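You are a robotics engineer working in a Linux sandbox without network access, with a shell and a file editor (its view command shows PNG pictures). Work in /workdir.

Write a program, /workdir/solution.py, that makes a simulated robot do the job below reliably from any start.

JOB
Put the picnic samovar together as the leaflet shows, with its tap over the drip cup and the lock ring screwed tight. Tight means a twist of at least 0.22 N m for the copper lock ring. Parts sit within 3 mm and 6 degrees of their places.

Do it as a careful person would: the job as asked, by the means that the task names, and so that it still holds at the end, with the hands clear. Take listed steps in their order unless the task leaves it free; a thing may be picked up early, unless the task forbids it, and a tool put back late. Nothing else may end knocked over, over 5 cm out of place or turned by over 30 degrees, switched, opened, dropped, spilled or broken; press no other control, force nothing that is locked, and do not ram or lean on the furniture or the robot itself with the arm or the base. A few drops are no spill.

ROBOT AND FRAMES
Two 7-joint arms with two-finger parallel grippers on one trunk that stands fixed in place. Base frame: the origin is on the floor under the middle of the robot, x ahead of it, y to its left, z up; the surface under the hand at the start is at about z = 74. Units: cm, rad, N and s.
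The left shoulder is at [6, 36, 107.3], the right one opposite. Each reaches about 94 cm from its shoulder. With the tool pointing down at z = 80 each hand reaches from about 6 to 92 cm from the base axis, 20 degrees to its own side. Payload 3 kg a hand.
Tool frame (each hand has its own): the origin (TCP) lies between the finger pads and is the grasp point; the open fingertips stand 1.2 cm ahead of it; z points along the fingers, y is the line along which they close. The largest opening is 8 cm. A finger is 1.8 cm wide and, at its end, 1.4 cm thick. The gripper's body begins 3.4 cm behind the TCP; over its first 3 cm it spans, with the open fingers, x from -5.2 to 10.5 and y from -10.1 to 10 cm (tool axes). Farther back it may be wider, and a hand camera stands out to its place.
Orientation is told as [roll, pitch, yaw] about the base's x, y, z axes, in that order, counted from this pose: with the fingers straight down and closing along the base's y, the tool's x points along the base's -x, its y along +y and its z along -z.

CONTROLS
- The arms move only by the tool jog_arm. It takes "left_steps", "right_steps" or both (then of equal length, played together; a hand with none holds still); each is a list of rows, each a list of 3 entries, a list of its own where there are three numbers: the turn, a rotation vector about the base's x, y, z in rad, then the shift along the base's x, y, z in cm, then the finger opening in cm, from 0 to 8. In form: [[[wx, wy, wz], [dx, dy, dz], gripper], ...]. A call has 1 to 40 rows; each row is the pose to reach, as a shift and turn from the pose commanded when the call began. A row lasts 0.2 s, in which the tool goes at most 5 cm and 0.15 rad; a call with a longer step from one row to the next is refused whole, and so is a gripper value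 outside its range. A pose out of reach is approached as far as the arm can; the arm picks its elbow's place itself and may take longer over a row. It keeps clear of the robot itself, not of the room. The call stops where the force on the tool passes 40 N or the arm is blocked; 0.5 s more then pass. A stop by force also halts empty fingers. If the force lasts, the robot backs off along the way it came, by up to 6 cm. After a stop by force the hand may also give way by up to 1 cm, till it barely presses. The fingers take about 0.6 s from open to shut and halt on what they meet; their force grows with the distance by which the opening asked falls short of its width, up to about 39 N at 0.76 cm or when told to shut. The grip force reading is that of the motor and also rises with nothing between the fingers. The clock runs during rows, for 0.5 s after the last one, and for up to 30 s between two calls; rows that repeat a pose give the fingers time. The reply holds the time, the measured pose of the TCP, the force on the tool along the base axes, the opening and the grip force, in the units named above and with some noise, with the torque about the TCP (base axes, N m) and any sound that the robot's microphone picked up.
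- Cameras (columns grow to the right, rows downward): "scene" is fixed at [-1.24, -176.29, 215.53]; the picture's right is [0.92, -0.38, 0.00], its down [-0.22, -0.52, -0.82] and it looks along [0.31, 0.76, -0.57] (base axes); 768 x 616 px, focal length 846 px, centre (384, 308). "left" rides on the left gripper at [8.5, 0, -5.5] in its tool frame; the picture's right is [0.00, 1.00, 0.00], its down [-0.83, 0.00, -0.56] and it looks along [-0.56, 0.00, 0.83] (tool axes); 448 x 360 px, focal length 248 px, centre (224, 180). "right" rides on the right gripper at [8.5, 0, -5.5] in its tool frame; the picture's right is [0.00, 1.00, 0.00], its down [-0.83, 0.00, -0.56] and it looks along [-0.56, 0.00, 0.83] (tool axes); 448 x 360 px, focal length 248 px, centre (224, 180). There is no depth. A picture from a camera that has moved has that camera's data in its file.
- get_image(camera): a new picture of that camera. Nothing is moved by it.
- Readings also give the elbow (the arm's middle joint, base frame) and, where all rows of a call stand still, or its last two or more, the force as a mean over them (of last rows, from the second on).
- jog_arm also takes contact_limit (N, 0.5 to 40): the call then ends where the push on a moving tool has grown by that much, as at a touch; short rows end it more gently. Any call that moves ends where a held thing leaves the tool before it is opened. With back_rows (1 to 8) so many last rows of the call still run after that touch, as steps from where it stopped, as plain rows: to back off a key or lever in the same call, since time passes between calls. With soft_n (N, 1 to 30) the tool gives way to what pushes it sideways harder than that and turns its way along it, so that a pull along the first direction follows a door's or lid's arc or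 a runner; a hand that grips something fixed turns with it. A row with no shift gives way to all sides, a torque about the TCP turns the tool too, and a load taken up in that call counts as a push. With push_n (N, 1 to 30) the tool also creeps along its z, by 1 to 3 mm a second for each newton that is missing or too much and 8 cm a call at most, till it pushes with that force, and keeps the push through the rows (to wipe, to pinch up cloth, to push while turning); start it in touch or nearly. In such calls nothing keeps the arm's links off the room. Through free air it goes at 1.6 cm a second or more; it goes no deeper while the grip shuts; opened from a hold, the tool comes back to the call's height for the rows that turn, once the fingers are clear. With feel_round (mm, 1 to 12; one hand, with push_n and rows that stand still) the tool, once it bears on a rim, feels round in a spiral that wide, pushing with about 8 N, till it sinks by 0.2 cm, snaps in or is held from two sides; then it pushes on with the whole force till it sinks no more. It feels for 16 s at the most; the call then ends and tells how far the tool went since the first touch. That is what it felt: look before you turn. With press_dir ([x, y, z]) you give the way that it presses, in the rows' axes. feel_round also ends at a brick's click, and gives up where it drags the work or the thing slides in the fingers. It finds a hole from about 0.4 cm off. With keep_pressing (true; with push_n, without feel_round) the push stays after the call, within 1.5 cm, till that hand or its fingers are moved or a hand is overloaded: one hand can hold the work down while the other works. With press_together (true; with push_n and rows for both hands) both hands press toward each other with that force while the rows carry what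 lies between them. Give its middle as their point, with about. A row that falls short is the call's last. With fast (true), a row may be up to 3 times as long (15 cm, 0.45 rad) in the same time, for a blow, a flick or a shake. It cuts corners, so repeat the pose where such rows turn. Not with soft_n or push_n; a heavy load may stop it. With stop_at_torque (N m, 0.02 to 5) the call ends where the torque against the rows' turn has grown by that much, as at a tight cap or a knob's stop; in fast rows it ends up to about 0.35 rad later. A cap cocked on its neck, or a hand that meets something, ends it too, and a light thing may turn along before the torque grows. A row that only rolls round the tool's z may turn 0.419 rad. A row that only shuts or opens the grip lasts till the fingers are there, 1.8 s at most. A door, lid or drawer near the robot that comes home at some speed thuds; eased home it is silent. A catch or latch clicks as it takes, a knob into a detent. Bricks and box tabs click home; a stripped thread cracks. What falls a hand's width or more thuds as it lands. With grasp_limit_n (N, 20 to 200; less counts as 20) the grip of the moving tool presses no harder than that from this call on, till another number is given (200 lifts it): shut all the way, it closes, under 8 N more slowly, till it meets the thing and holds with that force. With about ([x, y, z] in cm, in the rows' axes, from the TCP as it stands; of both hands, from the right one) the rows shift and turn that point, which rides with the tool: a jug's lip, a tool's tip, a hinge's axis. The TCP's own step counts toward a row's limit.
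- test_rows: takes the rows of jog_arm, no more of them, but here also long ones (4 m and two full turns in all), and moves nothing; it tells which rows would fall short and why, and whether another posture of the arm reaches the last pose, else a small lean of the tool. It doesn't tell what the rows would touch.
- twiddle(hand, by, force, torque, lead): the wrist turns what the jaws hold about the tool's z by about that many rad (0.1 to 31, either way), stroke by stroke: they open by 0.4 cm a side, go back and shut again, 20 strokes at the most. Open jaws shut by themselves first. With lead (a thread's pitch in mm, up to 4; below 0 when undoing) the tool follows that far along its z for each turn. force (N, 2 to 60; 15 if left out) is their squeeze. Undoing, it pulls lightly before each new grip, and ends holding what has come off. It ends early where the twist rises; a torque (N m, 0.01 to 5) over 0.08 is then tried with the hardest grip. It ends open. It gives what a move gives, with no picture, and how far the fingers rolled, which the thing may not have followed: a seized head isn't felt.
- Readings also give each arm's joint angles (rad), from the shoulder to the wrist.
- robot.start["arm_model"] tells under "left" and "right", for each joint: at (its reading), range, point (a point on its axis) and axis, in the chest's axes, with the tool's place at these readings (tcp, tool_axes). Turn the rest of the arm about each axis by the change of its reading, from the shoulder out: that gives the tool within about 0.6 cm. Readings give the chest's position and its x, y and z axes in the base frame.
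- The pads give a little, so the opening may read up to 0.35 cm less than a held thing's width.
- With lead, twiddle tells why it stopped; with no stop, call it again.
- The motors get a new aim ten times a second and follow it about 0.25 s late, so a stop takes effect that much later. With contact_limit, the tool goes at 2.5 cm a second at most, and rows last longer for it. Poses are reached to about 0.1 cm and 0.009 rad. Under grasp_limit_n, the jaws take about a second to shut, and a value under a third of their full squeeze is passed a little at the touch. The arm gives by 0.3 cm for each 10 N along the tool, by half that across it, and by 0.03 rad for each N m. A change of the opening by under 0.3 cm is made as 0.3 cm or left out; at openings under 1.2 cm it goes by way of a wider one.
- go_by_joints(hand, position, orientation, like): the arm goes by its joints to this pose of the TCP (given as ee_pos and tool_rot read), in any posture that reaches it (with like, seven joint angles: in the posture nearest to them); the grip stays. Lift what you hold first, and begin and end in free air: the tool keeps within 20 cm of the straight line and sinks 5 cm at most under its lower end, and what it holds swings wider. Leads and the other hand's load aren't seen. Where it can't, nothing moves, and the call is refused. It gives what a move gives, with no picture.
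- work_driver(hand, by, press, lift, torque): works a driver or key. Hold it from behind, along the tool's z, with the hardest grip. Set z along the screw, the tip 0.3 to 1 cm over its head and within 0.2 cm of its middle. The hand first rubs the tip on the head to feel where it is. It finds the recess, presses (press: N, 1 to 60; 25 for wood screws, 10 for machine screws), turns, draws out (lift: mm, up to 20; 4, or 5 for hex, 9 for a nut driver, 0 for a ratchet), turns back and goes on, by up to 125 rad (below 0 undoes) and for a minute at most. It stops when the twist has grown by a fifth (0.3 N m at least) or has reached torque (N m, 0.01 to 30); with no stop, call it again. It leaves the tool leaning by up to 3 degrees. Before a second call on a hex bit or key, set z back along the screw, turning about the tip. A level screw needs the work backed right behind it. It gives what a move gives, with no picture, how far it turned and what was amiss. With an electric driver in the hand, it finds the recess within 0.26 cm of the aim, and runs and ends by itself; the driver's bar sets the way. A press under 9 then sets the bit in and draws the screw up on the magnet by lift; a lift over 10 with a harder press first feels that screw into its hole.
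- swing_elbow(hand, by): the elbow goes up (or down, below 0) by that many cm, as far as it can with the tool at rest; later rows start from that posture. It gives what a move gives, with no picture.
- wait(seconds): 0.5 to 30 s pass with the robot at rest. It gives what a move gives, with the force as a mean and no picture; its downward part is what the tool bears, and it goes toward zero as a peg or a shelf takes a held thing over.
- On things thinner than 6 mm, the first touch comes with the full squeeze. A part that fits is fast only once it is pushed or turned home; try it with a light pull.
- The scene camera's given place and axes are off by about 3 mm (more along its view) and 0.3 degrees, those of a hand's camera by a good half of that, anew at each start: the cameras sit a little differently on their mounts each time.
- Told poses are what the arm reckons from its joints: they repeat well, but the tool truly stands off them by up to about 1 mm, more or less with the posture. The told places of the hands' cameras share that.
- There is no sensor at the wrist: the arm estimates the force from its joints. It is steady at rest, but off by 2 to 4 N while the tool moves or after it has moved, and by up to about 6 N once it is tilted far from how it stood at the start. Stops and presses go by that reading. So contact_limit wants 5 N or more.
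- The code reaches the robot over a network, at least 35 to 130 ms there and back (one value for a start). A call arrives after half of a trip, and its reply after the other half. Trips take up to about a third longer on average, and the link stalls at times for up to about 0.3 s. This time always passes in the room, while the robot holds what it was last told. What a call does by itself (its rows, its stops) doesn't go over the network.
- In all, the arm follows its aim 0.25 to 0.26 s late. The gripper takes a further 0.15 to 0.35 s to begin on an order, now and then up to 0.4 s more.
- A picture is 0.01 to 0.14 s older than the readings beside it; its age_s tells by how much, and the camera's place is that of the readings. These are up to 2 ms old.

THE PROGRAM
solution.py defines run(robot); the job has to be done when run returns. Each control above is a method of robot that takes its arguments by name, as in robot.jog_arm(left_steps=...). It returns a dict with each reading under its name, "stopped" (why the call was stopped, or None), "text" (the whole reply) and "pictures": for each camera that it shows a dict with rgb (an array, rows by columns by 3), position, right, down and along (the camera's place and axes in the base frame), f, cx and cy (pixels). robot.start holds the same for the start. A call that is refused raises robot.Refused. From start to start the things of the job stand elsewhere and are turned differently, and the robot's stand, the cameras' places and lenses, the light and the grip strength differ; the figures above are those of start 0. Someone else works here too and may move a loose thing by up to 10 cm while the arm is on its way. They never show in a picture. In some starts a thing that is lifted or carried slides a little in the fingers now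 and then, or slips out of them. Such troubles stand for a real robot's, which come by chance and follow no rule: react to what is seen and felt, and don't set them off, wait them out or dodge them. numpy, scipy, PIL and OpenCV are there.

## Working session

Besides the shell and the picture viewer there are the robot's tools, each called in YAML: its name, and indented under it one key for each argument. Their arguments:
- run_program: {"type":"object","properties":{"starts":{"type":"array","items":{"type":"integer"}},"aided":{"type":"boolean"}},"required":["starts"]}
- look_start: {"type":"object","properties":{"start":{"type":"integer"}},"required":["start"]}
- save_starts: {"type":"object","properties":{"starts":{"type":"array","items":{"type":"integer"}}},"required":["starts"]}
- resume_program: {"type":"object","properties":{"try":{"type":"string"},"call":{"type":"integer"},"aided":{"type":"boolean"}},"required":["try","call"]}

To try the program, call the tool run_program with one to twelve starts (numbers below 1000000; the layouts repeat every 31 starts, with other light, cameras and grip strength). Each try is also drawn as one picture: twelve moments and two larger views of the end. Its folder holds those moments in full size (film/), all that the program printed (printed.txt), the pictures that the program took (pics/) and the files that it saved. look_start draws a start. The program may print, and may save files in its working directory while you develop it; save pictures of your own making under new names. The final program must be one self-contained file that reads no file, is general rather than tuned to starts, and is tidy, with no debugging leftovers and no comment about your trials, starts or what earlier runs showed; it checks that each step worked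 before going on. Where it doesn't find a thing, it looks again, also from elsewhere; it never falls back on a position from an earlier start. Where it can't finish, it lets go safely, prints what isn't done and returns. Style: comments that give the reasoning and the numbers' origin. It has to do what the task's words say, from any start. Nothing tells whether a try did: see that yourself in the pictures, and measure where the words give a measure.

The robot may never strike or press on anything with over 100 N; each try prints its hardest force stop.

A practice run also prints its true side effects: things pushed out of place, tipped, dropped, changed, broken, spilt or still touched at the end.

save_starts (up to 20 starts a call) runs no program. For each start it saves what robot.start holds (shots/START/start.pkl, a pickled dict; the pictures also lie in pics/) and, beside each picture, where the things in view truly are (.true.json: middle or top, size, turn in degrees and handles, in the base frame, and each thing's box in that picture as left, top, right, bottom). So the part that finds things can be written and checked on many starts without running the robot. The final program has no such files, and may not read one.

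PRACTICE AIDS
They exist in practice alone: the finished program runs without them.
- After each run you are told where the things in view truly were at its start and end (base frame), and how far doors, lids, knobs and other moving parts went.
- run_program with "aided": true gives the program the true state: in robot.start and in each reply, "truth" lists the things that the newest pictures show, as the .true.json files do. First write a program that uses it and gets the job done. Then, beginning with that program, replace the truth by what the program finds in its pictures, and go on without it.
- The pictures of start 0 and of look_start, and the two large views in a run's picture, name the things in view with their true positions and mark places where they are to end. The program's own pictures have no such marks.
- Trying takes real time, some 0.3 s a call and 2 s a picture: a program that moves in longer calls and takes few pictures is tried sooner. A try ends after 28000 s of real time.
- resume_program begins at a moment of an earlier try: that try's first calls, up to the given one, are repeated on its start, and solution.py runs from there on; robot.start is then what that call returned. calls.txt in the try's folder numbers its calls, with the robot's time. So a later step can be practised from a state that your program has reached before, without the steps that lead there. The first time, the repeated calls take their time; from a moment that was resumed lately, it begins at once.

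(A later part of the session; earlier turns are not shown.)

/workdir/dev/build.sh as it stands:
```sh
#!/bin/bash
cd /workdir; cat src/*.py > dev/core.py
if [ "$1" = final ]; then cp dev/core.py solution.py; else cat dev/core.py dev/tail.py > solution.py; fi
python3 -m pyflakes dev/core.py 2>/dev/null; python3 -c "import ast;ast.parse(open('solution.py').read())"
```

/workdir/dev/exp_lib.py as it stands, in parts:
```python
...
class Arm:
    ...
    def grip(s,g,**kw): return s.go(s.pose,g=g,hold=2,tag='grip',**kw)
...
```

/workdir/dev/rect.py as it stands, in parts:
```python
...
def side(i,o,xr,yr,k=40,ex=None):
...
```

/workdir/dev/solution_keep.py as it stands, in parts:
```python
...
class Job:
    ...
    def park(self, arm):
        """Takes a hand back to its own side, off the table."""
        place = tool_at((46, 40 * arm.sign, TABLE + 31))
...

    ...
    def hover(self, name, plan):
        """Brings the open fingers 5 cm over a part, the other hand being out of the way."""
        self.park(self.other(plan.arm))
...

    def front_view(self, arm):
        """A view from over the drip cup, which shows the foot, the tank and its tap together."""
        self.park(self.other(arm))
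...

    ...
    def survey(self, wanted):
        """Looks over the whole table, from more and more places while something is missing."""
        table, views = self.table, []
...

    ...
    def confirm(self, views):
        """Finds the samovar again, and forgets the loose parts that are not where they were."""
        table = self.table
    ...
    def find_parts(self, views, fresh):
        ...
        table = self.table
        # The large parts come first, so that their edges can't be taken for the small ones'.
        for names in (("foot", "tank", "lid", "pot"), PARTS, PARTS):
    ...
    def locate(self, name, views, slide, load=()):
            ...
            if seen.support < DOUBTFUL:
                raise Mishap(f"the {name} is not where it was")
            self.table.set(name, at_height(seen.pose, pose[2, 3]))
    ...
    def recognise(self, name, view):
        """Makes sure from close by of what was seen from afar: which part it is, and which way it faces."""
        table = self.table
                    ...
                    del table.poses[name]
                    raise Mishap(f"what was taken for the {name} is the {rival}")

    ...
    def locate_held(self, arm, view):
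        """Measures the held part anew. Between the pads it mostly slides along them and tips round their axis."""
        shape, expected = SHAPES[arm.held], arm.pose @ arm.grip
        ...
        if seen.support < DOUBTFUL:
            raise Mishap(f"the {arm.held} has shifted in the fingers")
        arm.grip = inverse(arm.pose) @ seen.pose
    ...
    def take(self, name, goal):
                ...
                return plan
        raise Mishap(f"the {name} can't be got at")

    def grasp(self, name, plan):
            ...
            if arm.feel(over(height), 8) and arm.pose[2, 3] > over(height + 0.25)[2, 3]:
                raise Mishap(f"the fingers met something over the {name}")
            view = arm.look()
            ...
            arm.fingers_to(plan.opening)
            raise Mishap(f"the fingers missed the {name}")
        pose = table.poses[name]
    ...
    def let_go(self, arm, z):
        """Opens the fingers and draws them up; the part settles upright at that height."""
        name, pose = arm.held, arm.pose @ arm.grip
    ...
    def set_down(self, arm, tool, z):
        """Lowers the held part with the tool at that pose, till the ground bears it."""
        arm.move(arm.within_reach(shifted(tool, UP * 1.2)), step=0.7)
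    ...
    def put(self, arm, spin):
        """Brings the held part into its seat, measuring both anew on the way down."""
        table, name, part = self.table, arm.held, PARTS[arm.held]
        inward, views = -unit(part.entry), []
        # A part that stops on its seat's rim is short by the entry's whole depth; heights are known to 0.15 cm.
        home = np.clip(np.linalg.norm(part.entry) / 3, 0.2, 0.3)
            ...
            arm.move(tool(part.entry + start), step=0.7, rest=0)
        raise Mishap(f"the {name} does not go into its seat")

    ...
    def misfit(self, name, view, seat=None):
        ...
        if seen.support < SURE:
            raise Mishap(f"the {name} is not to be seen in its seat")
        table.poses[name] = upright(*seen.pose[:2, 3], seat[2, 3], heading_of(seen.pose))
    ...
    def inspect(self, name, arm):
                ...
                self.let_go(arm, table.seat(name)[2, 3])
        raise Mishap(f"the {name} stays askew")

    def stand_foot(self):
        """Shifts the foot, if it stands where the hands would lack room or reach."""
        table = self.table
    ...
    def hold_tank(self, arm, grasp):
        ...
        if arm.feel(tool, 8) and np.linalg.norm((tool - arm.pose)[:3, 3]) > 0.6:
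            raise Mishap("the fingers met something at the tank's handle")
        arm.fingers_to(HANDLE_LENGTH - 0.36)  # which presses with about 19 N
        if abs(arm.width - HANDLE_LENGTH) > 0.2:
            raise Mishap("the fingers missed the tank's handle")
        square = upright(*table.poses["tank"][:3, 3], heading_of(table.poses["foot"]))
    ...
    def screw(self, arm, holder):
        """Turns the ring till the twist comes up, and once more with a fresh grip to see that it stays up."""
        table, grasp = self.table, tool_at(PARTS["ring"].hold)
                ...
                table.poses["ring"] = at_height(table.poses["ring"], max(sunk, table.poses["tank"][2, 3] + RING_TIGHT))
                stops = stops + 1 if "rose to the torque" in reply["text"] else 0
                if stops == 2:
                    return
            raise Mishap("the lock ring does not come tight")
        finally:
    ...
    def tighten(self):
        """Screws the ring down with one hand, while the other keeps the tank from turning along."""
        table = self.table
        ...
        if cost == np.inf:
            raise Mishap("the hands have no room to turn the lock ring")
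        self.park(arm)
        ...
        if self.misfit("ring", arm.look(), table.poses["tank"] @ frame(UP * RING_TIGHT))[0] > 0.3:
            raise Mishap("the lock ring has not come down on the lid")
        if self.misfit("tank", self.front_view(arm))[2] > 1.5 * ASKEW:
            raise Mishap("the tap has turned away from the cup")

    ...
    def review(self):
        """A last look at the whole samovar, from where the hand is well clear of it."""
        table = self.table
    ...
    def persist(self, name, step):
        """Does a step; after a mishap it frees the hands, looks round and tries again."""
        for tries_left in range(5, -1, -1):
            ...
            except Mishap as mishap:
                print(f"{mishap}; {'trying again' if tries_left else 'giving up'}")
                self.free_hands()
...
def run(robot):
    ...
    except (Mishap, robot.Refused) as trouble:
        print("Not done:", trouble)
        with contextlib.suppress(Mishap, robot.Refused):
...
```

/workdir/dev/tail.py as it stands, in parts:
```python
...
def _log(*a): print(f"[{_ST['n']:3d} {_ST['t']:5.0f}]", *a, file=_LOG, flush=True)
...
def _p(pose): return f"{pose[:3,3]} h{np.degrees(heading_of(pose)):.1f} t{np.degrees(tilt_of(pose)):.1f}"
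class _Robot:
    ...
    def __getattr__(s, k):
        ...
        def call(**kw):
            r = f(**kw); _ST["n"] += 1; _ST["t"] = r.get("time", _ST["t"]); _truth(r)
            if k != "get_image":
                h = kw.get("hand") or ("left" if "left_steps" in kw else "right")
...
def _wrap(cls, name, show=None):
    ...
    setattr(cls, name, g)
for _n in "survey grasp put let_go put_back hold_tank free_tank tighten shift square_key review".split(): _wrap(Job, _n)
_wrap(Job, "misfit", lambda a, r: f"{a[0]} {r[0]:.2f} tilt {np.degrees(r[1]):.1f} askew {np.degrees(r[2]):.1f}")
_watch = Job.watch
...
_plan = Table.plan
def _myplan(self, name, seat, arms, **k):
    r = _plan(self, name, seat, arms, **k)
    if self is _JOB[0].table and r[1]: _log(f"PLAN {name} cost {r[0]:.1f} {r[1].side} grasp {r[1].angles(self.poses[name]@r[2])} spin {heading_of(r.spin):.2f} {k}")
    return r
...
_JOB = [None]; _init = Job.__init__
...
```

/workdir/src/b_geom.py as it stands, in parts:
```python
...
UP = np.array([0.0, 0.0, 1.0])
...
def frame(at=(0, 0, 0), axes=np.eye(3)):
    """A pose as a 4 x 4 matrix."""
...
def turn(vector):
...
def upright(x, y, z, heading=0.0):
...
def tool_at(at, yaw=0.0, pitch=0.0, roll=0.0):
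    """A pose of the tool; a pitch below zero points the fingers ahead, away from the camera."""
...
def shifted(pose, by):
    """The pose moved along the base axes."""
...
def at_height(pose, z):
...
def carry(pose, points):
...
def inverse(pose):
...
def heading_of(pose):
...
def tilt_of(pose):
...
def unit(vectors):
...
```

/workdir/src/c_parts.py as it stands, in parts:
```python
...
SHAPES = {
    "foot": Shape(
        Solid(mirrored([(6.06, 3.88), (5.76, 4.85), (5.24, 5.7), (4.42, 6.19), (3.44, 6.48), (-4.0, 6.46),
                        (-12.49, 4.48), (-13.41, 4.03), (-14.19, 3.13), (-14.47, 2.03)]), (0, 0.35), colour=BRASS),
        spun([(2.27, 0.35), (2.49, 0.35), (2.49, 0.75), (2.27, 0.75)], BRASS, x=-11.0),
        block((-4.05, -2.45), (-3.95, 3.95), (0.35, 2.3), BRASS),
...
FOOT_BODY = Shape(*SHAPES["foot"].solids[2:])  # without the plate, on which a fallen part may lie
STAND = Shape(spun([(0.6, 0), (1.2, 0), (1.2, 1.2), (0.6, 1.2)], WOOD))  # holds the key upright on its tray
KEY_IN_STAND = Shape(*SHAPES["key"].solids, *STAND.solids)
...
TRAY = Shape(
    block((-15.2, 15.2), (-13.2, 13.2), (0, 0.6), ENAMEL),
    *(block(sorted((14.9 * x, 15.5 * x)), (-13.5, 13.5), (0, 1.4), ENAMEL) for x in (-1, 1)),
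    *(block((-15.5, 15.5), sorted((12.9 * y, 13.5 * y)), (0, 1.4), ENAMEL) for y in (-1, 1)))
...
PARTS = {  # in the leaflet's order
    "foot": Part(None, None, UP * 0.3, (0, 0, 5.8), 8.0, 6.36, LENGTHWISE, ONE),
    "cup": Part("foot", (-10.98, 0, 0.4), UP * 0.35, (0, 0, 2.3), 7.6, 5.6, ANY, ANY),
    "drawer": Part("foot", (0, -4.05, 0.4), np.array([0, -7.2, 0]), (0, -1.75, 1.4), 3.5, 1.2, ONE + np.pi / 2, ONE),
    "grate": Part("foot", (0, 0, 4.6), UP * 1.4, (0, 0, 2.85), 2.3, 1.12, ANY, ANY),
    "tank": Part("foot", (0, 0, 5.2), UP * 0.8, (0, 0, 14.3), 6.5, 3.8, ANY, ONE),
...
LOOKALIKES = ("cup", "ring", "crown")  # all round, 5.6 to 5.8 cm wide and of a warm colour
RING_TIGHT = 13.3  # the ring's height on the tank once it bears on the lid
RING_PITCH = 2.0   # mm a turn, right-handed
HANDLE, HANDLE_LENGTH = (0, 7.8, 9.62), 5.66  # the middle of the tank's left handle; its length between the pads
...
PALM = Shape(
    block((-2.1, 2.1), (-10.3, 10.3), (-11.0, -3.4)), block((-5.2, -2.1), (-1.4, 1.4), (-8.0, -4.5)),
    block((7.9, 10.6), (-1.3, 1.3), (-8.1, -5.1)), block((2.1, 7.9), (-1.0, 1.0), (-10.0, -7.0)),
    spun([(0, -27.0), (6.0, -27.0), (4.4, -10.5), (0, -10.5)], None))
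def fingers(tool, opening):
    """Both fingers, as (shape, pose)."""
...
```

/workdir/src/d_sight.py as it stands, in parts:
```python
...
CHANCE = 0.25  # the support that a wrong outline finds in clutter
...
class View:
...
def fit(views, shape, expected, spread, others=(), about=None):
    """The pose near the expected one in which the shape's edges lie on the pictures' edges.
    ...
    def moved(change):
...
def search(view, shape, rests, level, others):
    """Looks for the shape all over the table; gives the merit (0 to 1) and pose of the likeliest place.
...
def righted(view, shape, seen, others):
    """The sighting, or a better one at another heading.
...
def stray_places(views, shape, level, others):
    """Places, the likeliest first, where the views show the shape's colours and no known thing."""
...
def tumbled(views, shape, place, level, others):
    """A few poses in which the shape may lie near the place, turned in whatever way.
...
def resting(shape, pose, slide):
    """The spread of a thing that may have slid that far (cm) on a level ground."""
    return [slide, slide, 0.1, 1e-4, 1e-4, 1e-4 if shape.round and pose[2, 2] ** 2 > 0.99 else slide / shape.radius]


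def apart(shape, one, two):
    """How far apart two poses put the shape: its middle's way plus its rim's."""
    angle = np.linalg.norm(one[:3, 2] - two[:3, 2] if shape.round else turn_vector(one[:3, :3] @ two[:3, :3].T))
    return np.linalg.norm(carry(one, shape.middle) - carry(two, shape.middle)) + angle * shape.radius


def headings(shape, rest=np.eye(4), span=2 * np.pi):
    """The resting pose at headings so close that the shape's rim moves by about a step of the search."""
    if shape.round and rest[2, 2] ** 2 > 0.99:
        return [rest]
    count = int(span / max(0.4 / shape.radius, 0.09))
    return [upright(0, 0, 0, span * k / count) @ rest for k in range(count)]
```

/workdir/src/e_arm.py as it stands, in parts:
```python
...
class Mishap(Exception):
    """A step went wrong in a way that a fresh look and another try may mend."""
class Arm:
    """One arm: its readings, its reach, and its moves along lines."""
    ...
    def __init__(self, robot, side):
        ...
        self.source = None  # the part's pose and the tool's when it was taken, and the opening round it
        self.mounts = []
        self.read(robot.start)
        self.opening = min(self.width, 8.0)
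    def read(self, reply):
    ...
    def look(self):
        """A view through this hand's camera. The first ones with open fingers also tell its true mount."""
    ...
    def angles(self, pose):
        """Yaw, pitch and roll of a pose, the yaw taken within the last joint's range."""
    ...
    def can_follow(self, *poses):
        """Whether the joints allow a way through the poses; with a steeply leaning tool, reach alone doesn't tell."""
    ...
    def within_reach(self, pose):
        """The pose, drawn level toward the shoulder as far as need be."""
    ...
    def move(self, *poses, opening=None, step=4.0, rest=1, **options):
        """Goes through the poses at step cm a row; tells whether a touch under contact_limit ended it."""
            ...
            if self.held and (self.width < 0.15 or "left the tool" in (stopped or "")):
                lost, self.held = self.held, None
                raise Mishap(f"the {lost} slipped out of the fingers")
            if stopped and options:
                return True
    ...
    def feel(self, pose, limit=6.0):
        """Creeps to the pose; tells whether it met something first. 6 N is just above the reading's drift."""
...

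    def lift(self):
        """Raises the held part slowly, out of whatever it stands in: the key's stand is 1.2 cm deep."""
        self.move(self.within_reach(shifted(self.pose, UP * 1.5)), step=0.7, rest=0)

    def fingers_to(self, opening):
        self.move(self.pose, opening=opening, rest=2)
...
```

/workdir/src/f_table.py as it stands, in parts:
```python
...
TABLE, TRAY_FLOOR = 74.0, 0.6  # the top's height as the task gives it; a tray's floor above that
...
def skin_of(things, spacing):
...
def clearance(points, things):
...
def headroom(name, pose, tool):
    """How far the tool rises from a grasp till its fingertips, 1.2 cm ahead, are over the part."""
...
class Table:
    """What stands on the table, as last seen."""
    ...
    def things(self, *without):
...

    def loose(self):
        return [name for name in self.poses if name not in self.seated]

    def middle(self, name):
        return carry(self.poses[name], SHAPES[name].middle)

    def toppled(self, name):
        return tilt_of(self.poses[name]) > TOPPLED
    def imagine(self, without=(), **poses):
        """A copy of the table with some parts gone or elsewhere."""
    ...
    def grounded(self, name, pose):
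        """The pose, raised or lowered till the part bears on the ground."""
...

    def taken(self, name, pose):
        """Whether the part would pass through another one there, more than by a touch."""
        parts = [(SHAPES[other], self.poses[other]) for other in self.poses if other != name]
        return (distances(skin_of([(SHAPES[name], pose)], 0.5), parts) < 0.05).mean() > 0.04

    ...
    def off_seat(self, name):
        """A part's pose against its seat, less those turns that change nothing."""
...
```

```bash
cd /workdir && cat > src/g_job.py <<'E'
# ---------------------------------------------------------------- the job

SURE, DOUBTFUL = 0.42, 0.3  # supports: a part's true outline gets 0.5 to 0.9, a wrong one about CHANCE
# Places of the TCP, 30 cm over the table. The first three show all of it; the others look behind things.
LOOKOUTS = [(60, -32), (60, 30), (60, 1), (64, -52), (64, 52), (70, -16), (70, 16), (50, -12), (50, 12)]
TWIST = 0.35  # N m: well over the 0.22 asked for, and under what the pads can pass on without slipping
ASKEW = np.radians(3)  # a part turned by more is set right: half of what the task allows


class Job:
    def __init__(self, robot):
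        self.robot, self.table = robot, Table()
        self.arms = [Arm(robot, side) for side in ("left", "right")]
        self.site = None  # where the foot was last found to stand well

    # ------------------------------------------------------------ getting about

    def travel(self, arm, goal, opening=None):
        """Straight up, across and straight down."""
        way = self.table.route(arm, goal, opening or arm.width)
        if way[0][2, 3] > arm.pose[2, 3] + 0.5:
            arm.move(way[0], step=2.0 if arm.held else 3.0, rest=0)
        arm.move(*way[1:], opening=opening, step=3.0 if arm.held else 4.0, rest=0)
        arm.move(goal, step=2.0)

    def park(self, arm):
        """Takes a hand back to its own side, off the table."""
        place = tool_at((46, 40 * arm.sign, TABLE + 31))
        if np.linalg.norm((place - arm.pose)[:3, 3]) > 3:
            self.travel(arm, place)

    def other(self, arm):
        return self.arms[arm is self.arms[0]]

    def hover(self, name, plan):
        """Brings the open fingers 5 cm over a part, the other hand being out of the way."""
        self.park(self.other(plan.arm))
        pose = self.table.poses[name]
        place = shifted(pose @ plan.grasp, plan.back * headroom(name, pose, pose @ plan.grasp) + 5 * unit(plan.back))
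        self.travel(plan.arm, plan.arm.within_reach(place), opening=plan.opening)

    def view_from(self, tool, arm=None):
        """A view with the tool at that pose, or as near it as reach and room allow."""
        arm = arm or self.arms[int(tool[1, 3] < 0)]
        if abs(self.other(arm).pose[1, 3] - tool[1, 3]) < 45:
            self.park(self.other(arm))
        tool = arm.within_reach(tool)
        while clearance(skin_of([(PALM, tool), *fingers(tool, 8)], 1.0), self.table.things()) < 2:
            tool = arm.within_reach(shifted(tool, (-0.5, 0, 1)))
        self.travel(arm, tool, opening=8)
        return arm.look()

    def front_view(self, arm):
        """A view from over the drip cup, which shows the foot, the tank and its tap together."""
        return self.view_from(self.table.poses["foot"] @ tool_at((-13, 0, 27)), arm)

    def circle(self, shape, pose, yaws=(-1.1, 0, 1.1)):
        """Close views of a thing from several sides; from this height it is in the middle of the picture."""
        return [self.view_from(tool_at(carry(pose, shape.middle) + UP * (7 + shape.radius), yaw)) for yaw in yaws]

    # ------------------------------------------------------------ finding things

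    def survey(self, wanted):
        """Looks over the whole table, from more and more places while something is missing."""
        table, views, searched = self.table, [], 0
        trusted = set() if table.poses else set(PARTS)  # before anything has happened, all parts stand upright
        for x, y in LOOKOUTS:
            views.append(self.view_from(tool_at((x, y, TABLE + 30))))
            # The parts' heights go by the trays, so these have to be known first.
            if len(views) >= 3 and (searched or self.find_trays(views)):
                if not searched:
                    self.confirm(views)
                    trusted |= set(table.poses) - {wanted}
                self.find_parts(views, views[searched:])
                searched = len(views)
                if len(table.poses) == len(PARTS):
                    break
        if not searched:
            raise Mishap("the two trays are nowhere to be seen")
        if "foot" not in table.poses:
            raise Mishap("the foot is nowhere to be seen")
        for name in sorted(set(PARTS) - {"foot", *table.seated}, key=lambda name: -SHAPES[name].radius):
            if name not in trusted or name not in table.poses:
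                self.study(name, views)
        if wanted not in table.poses:
            raise Mishap(f"the {wanted} is nowhere to be seen")

    def find_trays(self, views):
        """Tells whether the views show both trays. Their rims are faint and partly hidden, so less support will do."""
        found = [search(view, TRAY, headings(TRAY, np.pi), lambda points: TABLE, []) for view in views]
        poses = self.table.trays + [pose for merit, pose in found if merit > DOUBTFUL]
        trays = []
        for seen in sorted((fit(views, TRAY, pose, resting(TRAY, pose, 0.4)) for pose in poses),
                           key=lambda seen: (CHANCE - seen.support) * seen.length):
            if seen.support > DOUBTFUL and all(np.linalg.norm((seen.pose - tray)[:2, 3]) > 26 for tray in trays):
                trays.append(at_height(seen.pose, TABLE))
        if len(trays) >= 2:
            self.table.trays = trays[:2]
        return len(trays) >= 2

    def confirm(self, views):
        """Finds the samovar again, and forgets the loose parts that are not where they were."""
        table = self.table
        if table.seated:
            shape, pose, others = table.samovar(), table.poses["foot"], table.things(*table.seated)
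            seen = fit(views, shape, pose, resting(shape, pose, 0.4), others)
            if seen.support < SURE:
                merit, pose = max((search(view, shape, headings(shape), table.level, []) for view in views),
                                  key=lambda entry: entry[0])
                if merit > seen.support:
                    seen = fit(views, shape, pose, resting(shape, pose, 0.4), others)
            table.set("foot", at_height(seen.pose, TABLE))
        for name in table.loose():
            pose = table.poses.pop(name)
            seen = fit(views, SHAPES[name], pose, resting(SHAPES[name], pose, 0.2), table.things())
            if seen.support > SURE and seen.share > 0.3:
                table.poses[name] = at_height(seen.pose, pose[2, 3])

    def find_parts(self, views, fresh):
        """Searches the fresh views for missing parts that stand upright, and judges what it finds by all views."""
        table = self.table
        # The large parts come first, so that their edges can't be taken for the small ones'.
        for names in (("foot", "tank", "lid", "pot"), PARTS, PARTS):
            found = []
            for name, view in itertools.product([name for name in names if name not in table.poses], fresh):
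                shape, span = (KEY_IN_STAND, np.pi) if name == "key" else (SHAPES[name], 2 * np.pi)
                others = [thing for thing in table.things() if name != "key" or thing[0] is not STAND]
                merit, pose = search(view, shape, headings(shape, span), table.level, others)
                if merit > SURE:
                    seen = fit(views, shape, pose, resting(shape, pose, 0.2), others)
                    found.append((merit + 2 * seen.support, name, table.grounded(name, seen.pose)))
            for _, name, pose in sorted(found, key=lambda entry: -entry[0]):
                if name not in table.poses and not table.taken(name, pose):
                    table.poses[name] = pose
                    table.stands = [pose] if name == "key" else table.stands

    def study(self, name, views):
        """Looks closely at each place where a part may be, till it is found, lying in whatever way.

        These are: where it seems to stand, where it was dropped, where the views show its colour, and its seat."""
        table, shape = self.table, SHAPES[name]
        guesses = [table.poses.pop(name)] if name in table.poses else []
        guesses += [table.grounded(name, arm.drops.pop(name)) for arm in self.arms if name in arm.drops]
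        guesses += [frame(place - shape.middle) for place in stray_places(views, shape, table.level, table.things())[:3]]
        seat = table.seat(name) if name == list(PARTS)[len(table.seated)] else None
        for guess in guesses + [seat] * (seat is not None):
            close, middle, screens = self.circle(shape, guess), carry(guess, shape.middle), table.screens()
            if guess is seat:  # there it lies in front of the samovar, which must not be masked out
                poses = tumbled(close, shape, middle, lambda points: seat[2, 3], [])
            else:
                strays = stray_places(close, shape, table.level, table.things())
                places = [middle] + [place for place in strays if np.linalg.norm(place - middle) < 12][:1]
                poses = [pose for place in places for pose in tumbled(close, shape, place, table.level, screens)]
            sightings = [fit(close, shape, pose, adrift(shape, 0.25), screens) for pose in (guess, *poses)]
            for seen in sorted(sightings, key=lambda seen: (CHANCE - seen.support) * seen.length):
                pose = table.settled(name, seen.pose)
                home = seat is not None and table.imagine(**{name: pose}).in_seat(name)
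                # In its seat a part is half hidden and shaded, and touches its neighbours.
                if seen.support > DOUBTFUL if home else seen.support > SURE and not table.taken(name, pose, screens):
                    table.poses[name] = pose
                    return

    def locate(self, name, views, slide, load=(), least=DOUBTFUL):
        """Measures a part anew, near where it was last seen. Standing, its height is known better than seen."""
        shape, pose = SHAPES[name], self.table.poses[name]
        toppled = self.table.toppled(name)
        seen = fit(views, shape, pose, adrift(shape, slide / 2) if toppled else resting(shape, pose, slide),
                   [*self.table.things(name), *load])
        if seen.share > 0.15:  # else it is too well hidden to tell anything
            if seen.support < least:
                raise Mishap(f"the {name} is not where it was")
            self.table.set(name, at_height(seen.pose, pose[2, 3]) if not toppled else seen.pose)
        return seen

    def recognise(self, name, view):
        """Makes sure from close by of what was seen from afar: which part it is, and which way it faces."""
        table = self.table
        seen, others = self.locate(name, [view], 0.35), table.things(name)
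        pose = table.poses[name]
        if name in table.seated or table.toppled(name):
            return seen
        if name in ("tank", "pot"):
            table.poses[name] = at_height(righted(view, SHAPES[name], seen, others).pose, pose[2, 3])
        for rival in LOOKALIKES * (name in LOOKALIKES):
            if rival != name and rival not in table.seated:
                better = fit([view], SHAPES[rival], pose, resting(SHAPES[rival], pose, 0.5), others)
                if better.support > seen.support + 0.15:
                    table.poses[rival] = table.grounded(rival, better.pose)
                    del table.poses[name]
                    raise Mishap(f"what was taken for the {name} is the {rival}")
        return seen

    def watch(self, view):
        """Makes sure that none of the parts in full view has been moved."""
        for name in {"foot", *self.table.loose()}:
            shape, pose = SHAPES[name], self.table.poses[name]
            seen = fit([view], shape, pose, resting(shape, pose, 0.25), self.table.things(name))
            if seen.share > 0.7 and seen.support < CHANCE:
                raise Mishap(f"the {name} is not where it was")

    def locate_held(self, arm, view):
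        """Measures the held part anew. Between the pads it mostly slides along them and tips round their axis."""
        shape, expected = SHAPES[arm.held], arm.pose @ arm.grip
        firm, slid = (fit([view], shape, expected, spread, self.table.things(), about=arm.pose)
                      for spread in ([0.06, 0.04, 0.06, 0.005, 0.01, 0.01],
                                     [0.35, 0.05, 0.45, 0.2 / shape.radius, 0.1, 0.04]))
        # While it sits firmly, its height is known better from where it was taken than by sight.
        seen = firm._replace(pose=at_height(firm.pose, expected[2, 3]))
        if slid.support > firm.support + 0.06 or abs(firm.pose[2, 3] - expected[2, 3]) > 0.25:
            seen = slid
        if seen.support < DOUBTFUL:
            raise Mishap(f"the {arm.held} has shifted in the fingers")
        arm.grip = inverse(arm.pose) @ seen.pose

    # ------------------------------------------------------------ taking and placing

    def take(self, name, goal):
        """Grasps and lifts a part so that it can go to the goal, after moving aside what is in the way."""
        table = self.table
        for _ in range(5):
            plan = table.plan(name, goal, self.arms)
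            if not plan.arm:
                self.shift(*table.aside(name, goal, self.arms))
                continue
            self.hover(name, plan)
            expected = table.poses[name]
            seen = self.recognise(name, plan.arm.look())
            if apart(SHAPES[name], expected, table.poses[name]) < 1.0:
                self.grasp(name, plan, max(DOUBTFUL, 0.6 * seen.support))
                self.draw_out(plan.arm)
                return plan
        raise Mishap(f"the {name} can't be got at")

    def grasp(self, name, plan, least=DOUBTFUL):
        table, arm = self.table, plan.arm

        def over(height):
            return arm.within_reach(shifted(table.poses[name] @ plan.grasp, plan.back * height))

        # Someone may move the part at any time, so it is looked for again just over it and between the fingers.
        for height in (headroom(name, table.poses[name], over(0)) + 0.8, 0):
            if arm.feel(over(height), 8) and arm.pose[2, 3] > over(height + 0.25)[2, 3]:
                raise Mishap(f"the fingers met something over the {name}")
            view = arm.look()
            self.locate(name, [view], 0.1, least=least if height else DOUBTFUL)
        self.watch(view)
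        if np.linalg.norm((over(0) - arm.pose)[:3, 3]) > 0.15:
            arm.feel(over(0), 8)
        arm.fingers_to(0)
        if abs(arm.width - plan.width) > 0.3:
            arm.fingers_to(plan.opening)
            raise Mishap(f"the fingers missed the {name}")
        pose = table.poses[name]
        arm.held, arm.grip, arm.source = name, inverse(arm.pose) @ pose, (pose, arm.pose, plan.opening)
        arm.grip[1, 3] -= (arm.grip @ plan.grasp)[1, 3]  # closing has drawn it to the middle between the pads
        if name not in table.seated:
            del table.poses[name]

    def draw_out(self, arm):
        """Raises the held part slowly out of whatever it stands in: the key's stand is 1.2 cm deep."""
        if arm.held == "drawer":  # it can't rise while it is part way in its slot
            seat = self.table.seat("drawer")
            x, y, _ = (inverse(seat) @ arm.pose @ arm.grip)[:3, 3] - PARTS["drawer"].entry
            if abs(x) < 1 and 0 < y < 8:
                arm.move(shifted(arm.pose, -y * seat[:3, 1]), step=0.5, rest=0)
        arm.move(arm.within_reach(shifted(arm.pose, UP * 1.5)), step=0.7, rest=0)

    def let_go(self, arm, z):
        """Opens the fingers and draws them up; the part settles upright at that height."""
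        name, pose = arm.held, arm.pose @ arm.grip
        room = headroom(name, pose, arm.pose)
        self.table.set(name, upright(*pose[:2, 3], z, heading_of(pose)))
        arm.held = None
        arm.fingers_to(arm.source[2])
        arm.move(shifted(arm.pose, UP * 0.5), arm.within_reach(shifted(arm.pose, UP * (room + 4))), step=1.5)

    def set_down(self, arm, tool, z):
        """Lowers the held part with the tool at that pose, till the ground bears it."""
        arm.move(arm.within_reach(shifted(tool, UP * 1.2)), step=0.7)
        arm.feel(arm.within_reach(shifted(tool, UP * -0.6)), 12 if arm.held == "foot" else 6)  # the foot weighs 13 N
        self.let_go(arm, z)

    def tool_for(self, arm, goal, planned):
        """The tool's pose that gives the held part that pose; the planned one where it can't make up for a tip."""
        tool, others = goal @ inverse(arm.grip), self.table.things(arm.held)
        if self.table.awkwardness(arm, tool, arm.width, others, 2) < np.inf and arm.can_follow(shifted(tool, UP)):
            return tool
        return planned

    def shift(self, name, spot):
        """Moves a part to another place on the table; a toppled one, with no place given, to where it can stand."""
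        plan = self.take(name, spot)
        arm, tool = plan.arm, plan.goal @ inverse(plan.arm.grip)
        if name == "foot":  # it stays between the trays, and passes over their rims at this height
            arm.move(arm.within_reach(shifted(tool, UP * 2.0)), step=1.0)
        else:
            self.travel(arm, arm.within_reach(shifted(tool, UP * 2.5)))
            with contextlib.suppress(Mishap):
                self.locate_held(arm, arm.look())
                tool = self.tool_for(arm, plan.goal, tool)
        self.set_down(arm, tool, plan.goal[2, 3])

    def put_back(self, arm):
        """Sets the held part down where it came from."""
        home, tool, _ = arm.source
        if arm.held not in self.table.seated:
            self.draw_out(arm)
            tool = self.tool_for(arm, home, tool)
            self.travel(arm, arm.within_reach(shifted(tool, UP * 2.5)))
        self.set_down(arm, tool, home[2, 3])

    def put(self, arm, goal):
        """Brings the held part into its seat, measuring both anew on the way down."""
        table, name, part = self.table, arm.held, PARTS[arm.held]
        inward, views = -unit(part.entry), []
        spin = upright(0, 0, 0, heading_of(goal) - heading_of(table.seat(name)))
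        # A part that stops on its seat's rim is short by the entry's whole depth; heights are known to 0.15 cm.
        home = np.clip(np.linalg.norm(part.entry) / 3, 0.2, 0.3)
        # The drawer is slid in 0.08 cm over its floor, which is half of its play.
        start, lift = (0.4 * UP, 0 * UP) if part.entry[2] else (0.08 * UP, 0.08 * UP)

        def tool(offset):
            return table.seat(name) @ frame(offset) @ spin @ inverse(arm.grip)

        def way():
            return table.seat(name)[:3, :3] @ inward

        def is_home():
            return (tool(0 * UP) - arm.pose)[:3, 3] @ way() < home

        def measure(slide):
            views.append(arm.look())
            self.locate_held(arm, views[-1])
            self.locate(part.on, views[-2:], slide, [(SHAPES[name], arm.pose @ arm.grip)])

        self.travel(arm, arm.within_reach(tool(part.entry + 3.5 * UP)))
        measure(0.2)
        for attempt in range(3):
            arm.move(tool(part.entry + 0.9 * UP), step=1.0)
            measure(0.08)
            arm.move(tool(part.entry + start), step=0.5)
            for limit in (6, 10):
                arm.feel(tool(0.6 * inward + lift), limit)
                if is_home():
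                    return
            if attempt:
                arm.move(arm.pose, rest=3, push_n=10, feel_round=3, press_dir=way().tolist())
                if is_home():
                    return
            arm.move(tool(part.entry + start), step=0.7, rest=0)
        raise Mishap(f"the {name} does not go into its seat")

    # ------------------------------------------------------------ the leaflet's steps

    def sight_in_seat(self, name, views, depth=0.0):
        """The pose in which the views show a part that should be in its seat, or that much deeper."""
        table, shape = self.table, SHAPES[name]
        self.locate(PARTS[name].on, views, 0.1)
        expected = upright(*(table.seat(name)[:3, 3] - depth * UP), heading_of(table.poses[name]))
        spread = [0.15, 0.15, 0.15, 0.02, 0.02, 1e-4 if shape.round else 0.4 / shape.radius]
        seen = fit(views, shape, expected, spread, table.things(name))
        if seen.support < DOUBTFUL:
            raise Mishap(f"the {name} is not to be seen in its seat")
        return seen.pose

    def check_seat(self, name, views):
        """Makes sure that a part sits in its seat; tells by how much it is turned there."""
        table = self.table
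        pose = table.poses[name] = self.sight_in_seat(name, views)
        if not table.in_seat(name):
            raise Mishap(f"the {name} sits off its seat")
        table.poses[name] = upright(*pose[:2, 3], table.seat(name)[2, 3], heading_of(pose))
        return heading_of(table.off_seat(name))

    def square(self, name, look):
        """Checks a part in the views that look() gives, and turns it in its seat while it is askew."""
        table = self.table
        for turns_left in (2, 1, 0):
            askew = self.check_seat(name, look())
            if abs(askew) < ASKEW * (1 if turns_left else 2):
                return
            plan = table.plan(name, table.poses[name], self.arms)
            if not (turns_left and plan.arm):
                raise Mishap(f"the {name} stays askew")
            self.hover(name, plan)
            self.grasp(name, plan)
            axis = frame((plan.arm.pose @ plan.arm.grip)[:3, 3])
            plan.arm.move(axis @ upright(0, 0, 0, -askew) @ inverse(axis) @ plan.arm.pose, step=0.5)
            self.let_go(plan.arm, table.seat(name)[2, 3])

    def inspect(self, name, arm):
        """The key's thin bow shows its heading only from the side; the tank's shows best beside the foot's."""
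        if name == "key":
            self.square(name, lambda: self.circle(SHAPES[name], self.table.poses[name], (-1, 1)))
        elif name == "tank":
            self.square(name, lambda: [self.front_view(arm)])
        elif name == "pot":
            self.square(name, lambda: self.circle(SHAPES[name], self.table.poses[name], [0]))
        else:
            self.check_seat(name, [arm.look()] if arm else self.circle(SHAPES[name], self.table.poses[name], [0]))

    def stand_foot(self):
        """Shifts the foot, if it stands where the hands would lack room or reach."""
        table = self.table
        if self.site is None or apart(SHAPES["foot"], self.site, table.poses["foot"]) > 1.5:
            site = table.site(self.arms)
            if apart(SHAPES["foot"], site, table.poses["foot"]) > 0.5:
                self.shift("foot", site)
                arm = min(self.arms, key=lambda arm: np.linalg.norm((arm.pose - site)[:2, 3]))
                self.locate("foot", [self.front_view(arm)], 0.3)
            self.site = table.poses["foot"]

    def stand_up(self, name):
        """Sets a toppled part upright. One that lies upside down needs a first round to get onto its side."""
        for _ in range(4):
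            if not self.table.toppled(name):
                return
            self.shift(name, None)
            self.study(name, [])
            if name not in self.table.poses:
                raise Mishap(f"the {name} has rolled away")
        raise Mishap(f"the {name} won't stand up")

    def assemble(self, name):
        table, arm = self.table, None
        if "tank" not in table.seated:  # till then the foot can still be taken by its socket
            self.stand_foot()
        if name != "foot":
            if not (table.in_seat(name) and abs(heading_of(table.off_seat(name))) < 0.3):
                if name != "key":  # which can't stand by itself, and goes from where it lies into the tap
                    self.stand_up(name)
                plan = self.take(name, table.seat(name))
                arm = plan.arm
                self.put(arm, plan.goal)
                self.let_go(arm, table.seat(name)[2, 3])
            self.inspect(name, arm)
        table.seated.append(name)

    def hold_tank(self, arm, grasp):
        """Takes the tank by the handle on this arm's side, and turns its tap over the cup."""
        table = self.table
        self.travel(arm, table.poses["tank"] @ grasp @ frame((0, 0, -6)), opening=8)
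        self.locate("tank", [arm.look()], 0.25)
        tool = table.poses["tank"] @ grasp
        arm.move(tool @ frame((0, 0, -3)), step=1.5, rest=0)
        if arm.feel(tool, 8) and np.linalg.norm((tool - arm.pose)[:3, 3]) > 0.6:
            raise Mishap("the fingers met something at the tank's handle")
        arm.fingers_to(HANDLE_LENGTH - 0.36)  # which presses with about 19 N
        if abs(arm.width - HANDLE_LENGTH) > 0.2:
            raise Mishap("the fingers missed the tank's handle")
        # Under the ring's twist the arm and the pads will give by about 0.025 rad, clockwise.
        square = upright(*table.poses["tank"][:3, 3], heading_of(table.poses["foot"]) + 0.025)
        arm.move(square @ grasp, step=0.3)
        table.set("tank", square)

    def free_tank(self, arm):
        arm.fingers_to(8)
        arm.move(arm.pose @ frame((0, 0, -6)), step=1.5, rest=0)
        self.park(arm)

    def screw(self, arm, holder):
        """Turns the ring till the twist comes up, and once more with a fresh grip to see that it stays up."""
        table, grasp = self.table, tool_at(PARTS["ring"].hold)

        def over(height):
            return arm.within_reach(shifted(frame(table.poses["ring"][:3, 3]) @ grasp, UP * height))

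        self.travel(arm, over(6), opening=7.5)
        try:
            self.locate("ring", [arm.look()], 0.1, holder.things())
            arm.move(over(2), step=1.5)
            arm.feel(over(0), 8)
            stops = 0
            for _ in range(5):  # the thread has 3 turns, which is 19 rad
                reply = arm.read(self.robot.twiddle(hand=arm.side, by=25, force=15, torque=TWIST, lead=RING_PITCH))
                sunk, tight = arm.pose[2, 3] - grasp[2, 3], table.seat("ring")[2, 3] - RING_TRAVEL
                table.poses["ring"] = at_height(table.poses["ring"], max(sunk, tight))  # the tool follows the thread
                stops = stops + 1 if "rose to the torque" in reply["text"] else 0
                if stops == 2:
                    return
            raise Mishap("the lock ring does not come tight")
        finally:
            arm.move(shifted(arm.pose, UP * 0.5), arm.within_reach(shifted(arm.pose, UP * 6)), opening=7.5, step=1.5)

    def tighten(self):
        """Screws the ring down with one hand, while the other keeps the tank from turning along."""
        table = self.table
        cost, arm, holder, handle = table.plan_twist(self.arms)
        if cost == np.inf:
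            raise Mishap("the hands have no room to turn the lock ring")
        self.park(arm)
        try:
            self.hold_tank(holder, handle)
            self.screw(arm, holder)
        finally:
            self.free_tank(holder)
        if self.sight_in_seat("ring", [arm.look()], RING_TRAVEL)[2, 3] > table.seat("ring")[2, 3] - RING_TRAVEL / 2:
            raise Mishap("the lock ring has not come down on the lid")
        table.set("tank", at_height(self.sight_in_seat("tank", [self.front_view(arm)]), table.poses["tank"][2, 3]))
        if abs(heading_of(table.off_seat("tank"))) > 1.5 * ASKEW:
            raise Mishap("the tap has turned away from the cup")

    def review(self):
        """A last look at the whole samovar, from where the hand is well clear of it."""
        table = self.table
        shape, foot = table.samovar(), table.poses["foot"]
        view = self.view_from(foot @ tool_at((-25, 0, 28), pitch=-0.5))
        if fit([view], shape, foot, resting(shape, foot, 0.3), table.things(*PARTS)).support < DOUBTFUL:
            raise Mishap("the samovar no longer looks as it was put together")

    # ------------------------------------------------------------ the whole

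    def free_hands(self):
        """Sets down what a hand still holds, if need be right where it is, and raises the hands off the work."""
        for arm in self.arms:
            with contextlib.suppress(Mishap):
                if arm.held:
                    self.put_back(arm)
            if arm.held:
                arm.held = None
                with contextlib.suppress(Mishap):
                    arm.feel(at_height(arm.pose, TABLE))
                arm.fingers_to(min(arm.width + 2, 8))
            with contextlib.suppress(Mishap):
                rise = np.clip(TABLE + 30 - arm.pose[2, 3], 0, 12)
                arm.move(shifted(arm.pose, UP * min(rise, 1)), arm.within_reach(shifted(arm.pose, UP * rise)), step=2.0)

    def persist(self, name, step):
        """Does a step; after a mishap it frees the hands, looks round and tries again."""
        for tries_left in range(5, -1, -1):
            try:
                if tries_left < 5 or name not in self.table.poses:
                    self.survey(name)
                return step()
            except Mishap as mishap:
                print(f"{mishap}; {'trying again' if tries_left else 'giving up'}")
                self.free_hands()
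                if not tries_left:
                    raise

    def run(self):
        for name in PARTS:
            self.persist(name, functools.partial(self.assemble, name))
            if name == "ring":
                self.persist(name, self.tighten)
                # The turning of the ring shakes the key, which sits loosely in the tap.
                self.persist("key", functools.partial(self.inspect, "key", None))
        self.review()


def run(robot):
    job = Job(robot)
    try:
        job.run()
    except (Mishap, robot.Refused) as trouble:
        print("Not done:", trouble)
        with contextlib.suppress(Mishap, robot.Refused):
            job.free_hands()
            for arm in job.arms:
                job.park(arm)
E
python - <<'E'
import re
def sub(path, a, b):
    s=open(path).read(); assert s.count(a)==1,(path,a,s.count(a)); open(path,'w').write(s.replace(a,b))
sub('src/c_parts.py','''RING_TIGHT = 13.3  # the ring's height on the tank once it bears on the lid
RING_PITCH = 2.0   # mm a turn, right-handed''','''RING_TRAVEL = 0.6  # from where its thread begins till it bears on the lid
RING_PITCH = 2.0   # mm a turn, right-handed''')
sub('src/d_sight.py','''    return [slide, slide, 0.1, 1e-4, 1e-4, 1e-4 if shape.round and pose[2, 2] ** 2 > 0.99 else slide / shape.radius]
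''','''    return [slide, slide, 0.1, 1e-4, 1e-4, 1e-4 if shape.round and pose[2, 2] ** 2 > 0.99 else slide / shape.radius]


def adrift(shape, slide):
    """The spread of a thing that may be off by that much in every way."""
    return [slide] * 3 + [slide / shape.radius] * 3
''')
sub('src/d_sight.py','''def headings(shape, rest=np.eye(4), span=2 * np.pi):
    """The resting pose at headings so close that the shape's rim moves by about a step of the search."""
    if shape.round and rest[2, 2] ** 2 > 0.99:
        return [rest]
    count = int(span / max(0.4 / shape.radius, 0.09))
    return [upright(0, 0, 0, span * k / count) @ rest for k in range(count)]''','''def headings(shape, span=2 * np.pi):
    """Upright poses at headings so close that the shape's rim moves by about a step of the search."""
    count = 1 if shape.round else int(span / max(0.4 / shape.radius, 0.09))
    return [upright(0, 0, 0, span * k / count) for k in range(count)]''')
sub('src/e_arm.py','''        self.mounts = []
''','''        self.drops = {}     # the poses in which parts were last held before they slipped
        self.mounts = []    # measures of the camera's mount
''')
sub('src/e_arm.py','''                lost, self.held = self.held, None
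''','''                lost, self.held = self.held, None
                self.drops[lost] = self.pose @ self.grip
''')
sub('src/e_arm.py','''    def lift(self):
        """Raises the held part slowly, out of whatever it stands in: the key's stand is 1.2 cm deep."""
        self.move(self.within_reach(shifted(self.pose, UP * 1.5)), step=0.7, rest=0)

''','')
sub('src/f_table.py','''    def loose(self):''','''    def screens(self):
        """The things that may hide a fallen part."""
        return [(FOOT_BODY if shape is SHAPES["foot"] else shape, pose) for shape, pose in self.things()]

    def loose(self):''')
sub('src/f_table.py','''    def middle(self, name):
        return carry(self.poses[name], SHAPES[name].middle)

''','')
sub('src/f_table.py','''    def taken(self, name, pose):
        """Whether the part would pass through another one there, more than by a touch."""
        parts = [(SHAPES[other], self.poses[other]) for other in self.poses if other != name]
''','''    def settled(self, name, pose):
        """A pose that was seen, made exact where the part stands on the ground within the error of sight."""
        if name == "ring" and pose[2, 2] < 0:  # it is the same either way up
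            pose = pose @ frame(2 * SHAPES[name].middle, turn([np.pi, 0, 0]))
        standing = self.grounded(name, upright(*pose[:3, 3], heading_of(pose)))
        return standing if tilt_of(pose) < 0.07 and abs(standing[2, 3] - pose[2, 3]) < 0.25 else pose

    def taken(self, name, pose, things=None):
        """Whether the part would pass through another one there, more than by a touch."""
        parts = [thing for thing in things or self.things(name) if thing[0] not in (TRAY, STAND)]
''')
E
grep -n "tank\", at_height" src/g_job.py
```

```text
499:        table.set("tank", at_height(self.sight_in_seat("tank", [self.front_view(arm)]), table.poses["tank"][2, 3]))
```

```bash
cd /workdir && python - <<'E'
def sub(path, a, b):
    s=open(path).read(); assert s.count(a)==1,(path,a,s.count(a)); open(path,'w').write(s.replace(a,b))
sub('src/g_job.py','''        table.set("tank", at_height(self.sight_in_seat("tank", [self.front_view(arm)]), table.poses["tank"][2, 3]))
        if abs(heading_of(table.off_seat("tank"))) > 1.5 * ASKEW:
''','''        if abs(self.check_seat("tank", [self.front_view(arm)])) > 1.5 * ASKEW:
''')
sub('dev/tail.py','''for _n in "survey grasp put let_go put_back hold_tank free_tank tighten shift square_key review".split(): _wrap(Job, _n)
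_wrap(Job, "misfit", lambda a, r: f"{a[0]} {r[0]:.2f} tilt {np.degrees(r[1]):.1f} askew {np.degrees(r[2]):.1f}")''','''for _n in "survey grasp put let_go put_back hold_tank free_tank tighten shift inspect stand_up review free_hands".split(): _wrap(Job, _n)
_wrap(Job, "check_seat", lambda a, r: f"{a[0]} off {_JOB[0].table.off_seat(a[0])[:3,3]} askew {np.degrees(r):.1f}")
_study = Job.study
def _mystudy(self, name, views):
    _log("STUDY", name); t0 = time.time(); _study(self, name, views); p = self.table.poses.get(name); t = _TRUTH.get(name)
    _log("STUDIED", name, "NOT FOUND" if p is None else _p(p), f"{time.time()-t0:.0f}s", "TRUE", t and (t[0][:3,3], t[1], t[2]))
Job.study = _mystudy''')
sub('dev/tail.py','''    r = _plan(self, name, seat, arms, **k)
    if self is _JOB[0].table and r[1]: _log(f"PLAN {name} cost {r[0]:.1f} {r[1].side} grasp {r[1].angles(self.poses[name]@r[2])} spin {heading_of(r.spin):.2f} {k}")''','''    r = _plan(self, name, seat, arms, **k)
    if self is _JOB[0].table: _log(f"PLAN {name} cost {r[0]:.1f} {r[1].side} grasp {r[1].angles(self.poses[name]@r[2])} w{r.width} put {r[1].angles(r.goal@r[2])} goal {_p(r.goal)}" if r[1] else f"PLAN {name} none")''')
sub('dev/tail.py','''            if k != "get_image":''','''            if k == "test_rows": _log("  test", r["text"][:90].replace("\\n", " "))
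            elif k != "get_image":''')
sub('dev/tail.py','''r = f(**kw); _ST["n"] += 1;''','''r = f(**kw); _ST["n"] += 1;''')
E
sh dev/build.sh; awk 'length>120{print FILENAME": "FNR": "length}' src/*.py; grep -n "test_rows" runs/016_start1/calls.txt | head -2; head -5 runs/016_start1/calls.txt | cut -c1-200
```

```text
src/d_sight.py: 291: 122
src/g_job.py: 144: 121
1 1.4 s jog_arm
2 2.3 s jog_arm
3 2.4 s get_image
4 3.2 s jog_arm
5 4.4 s jog_arm
```

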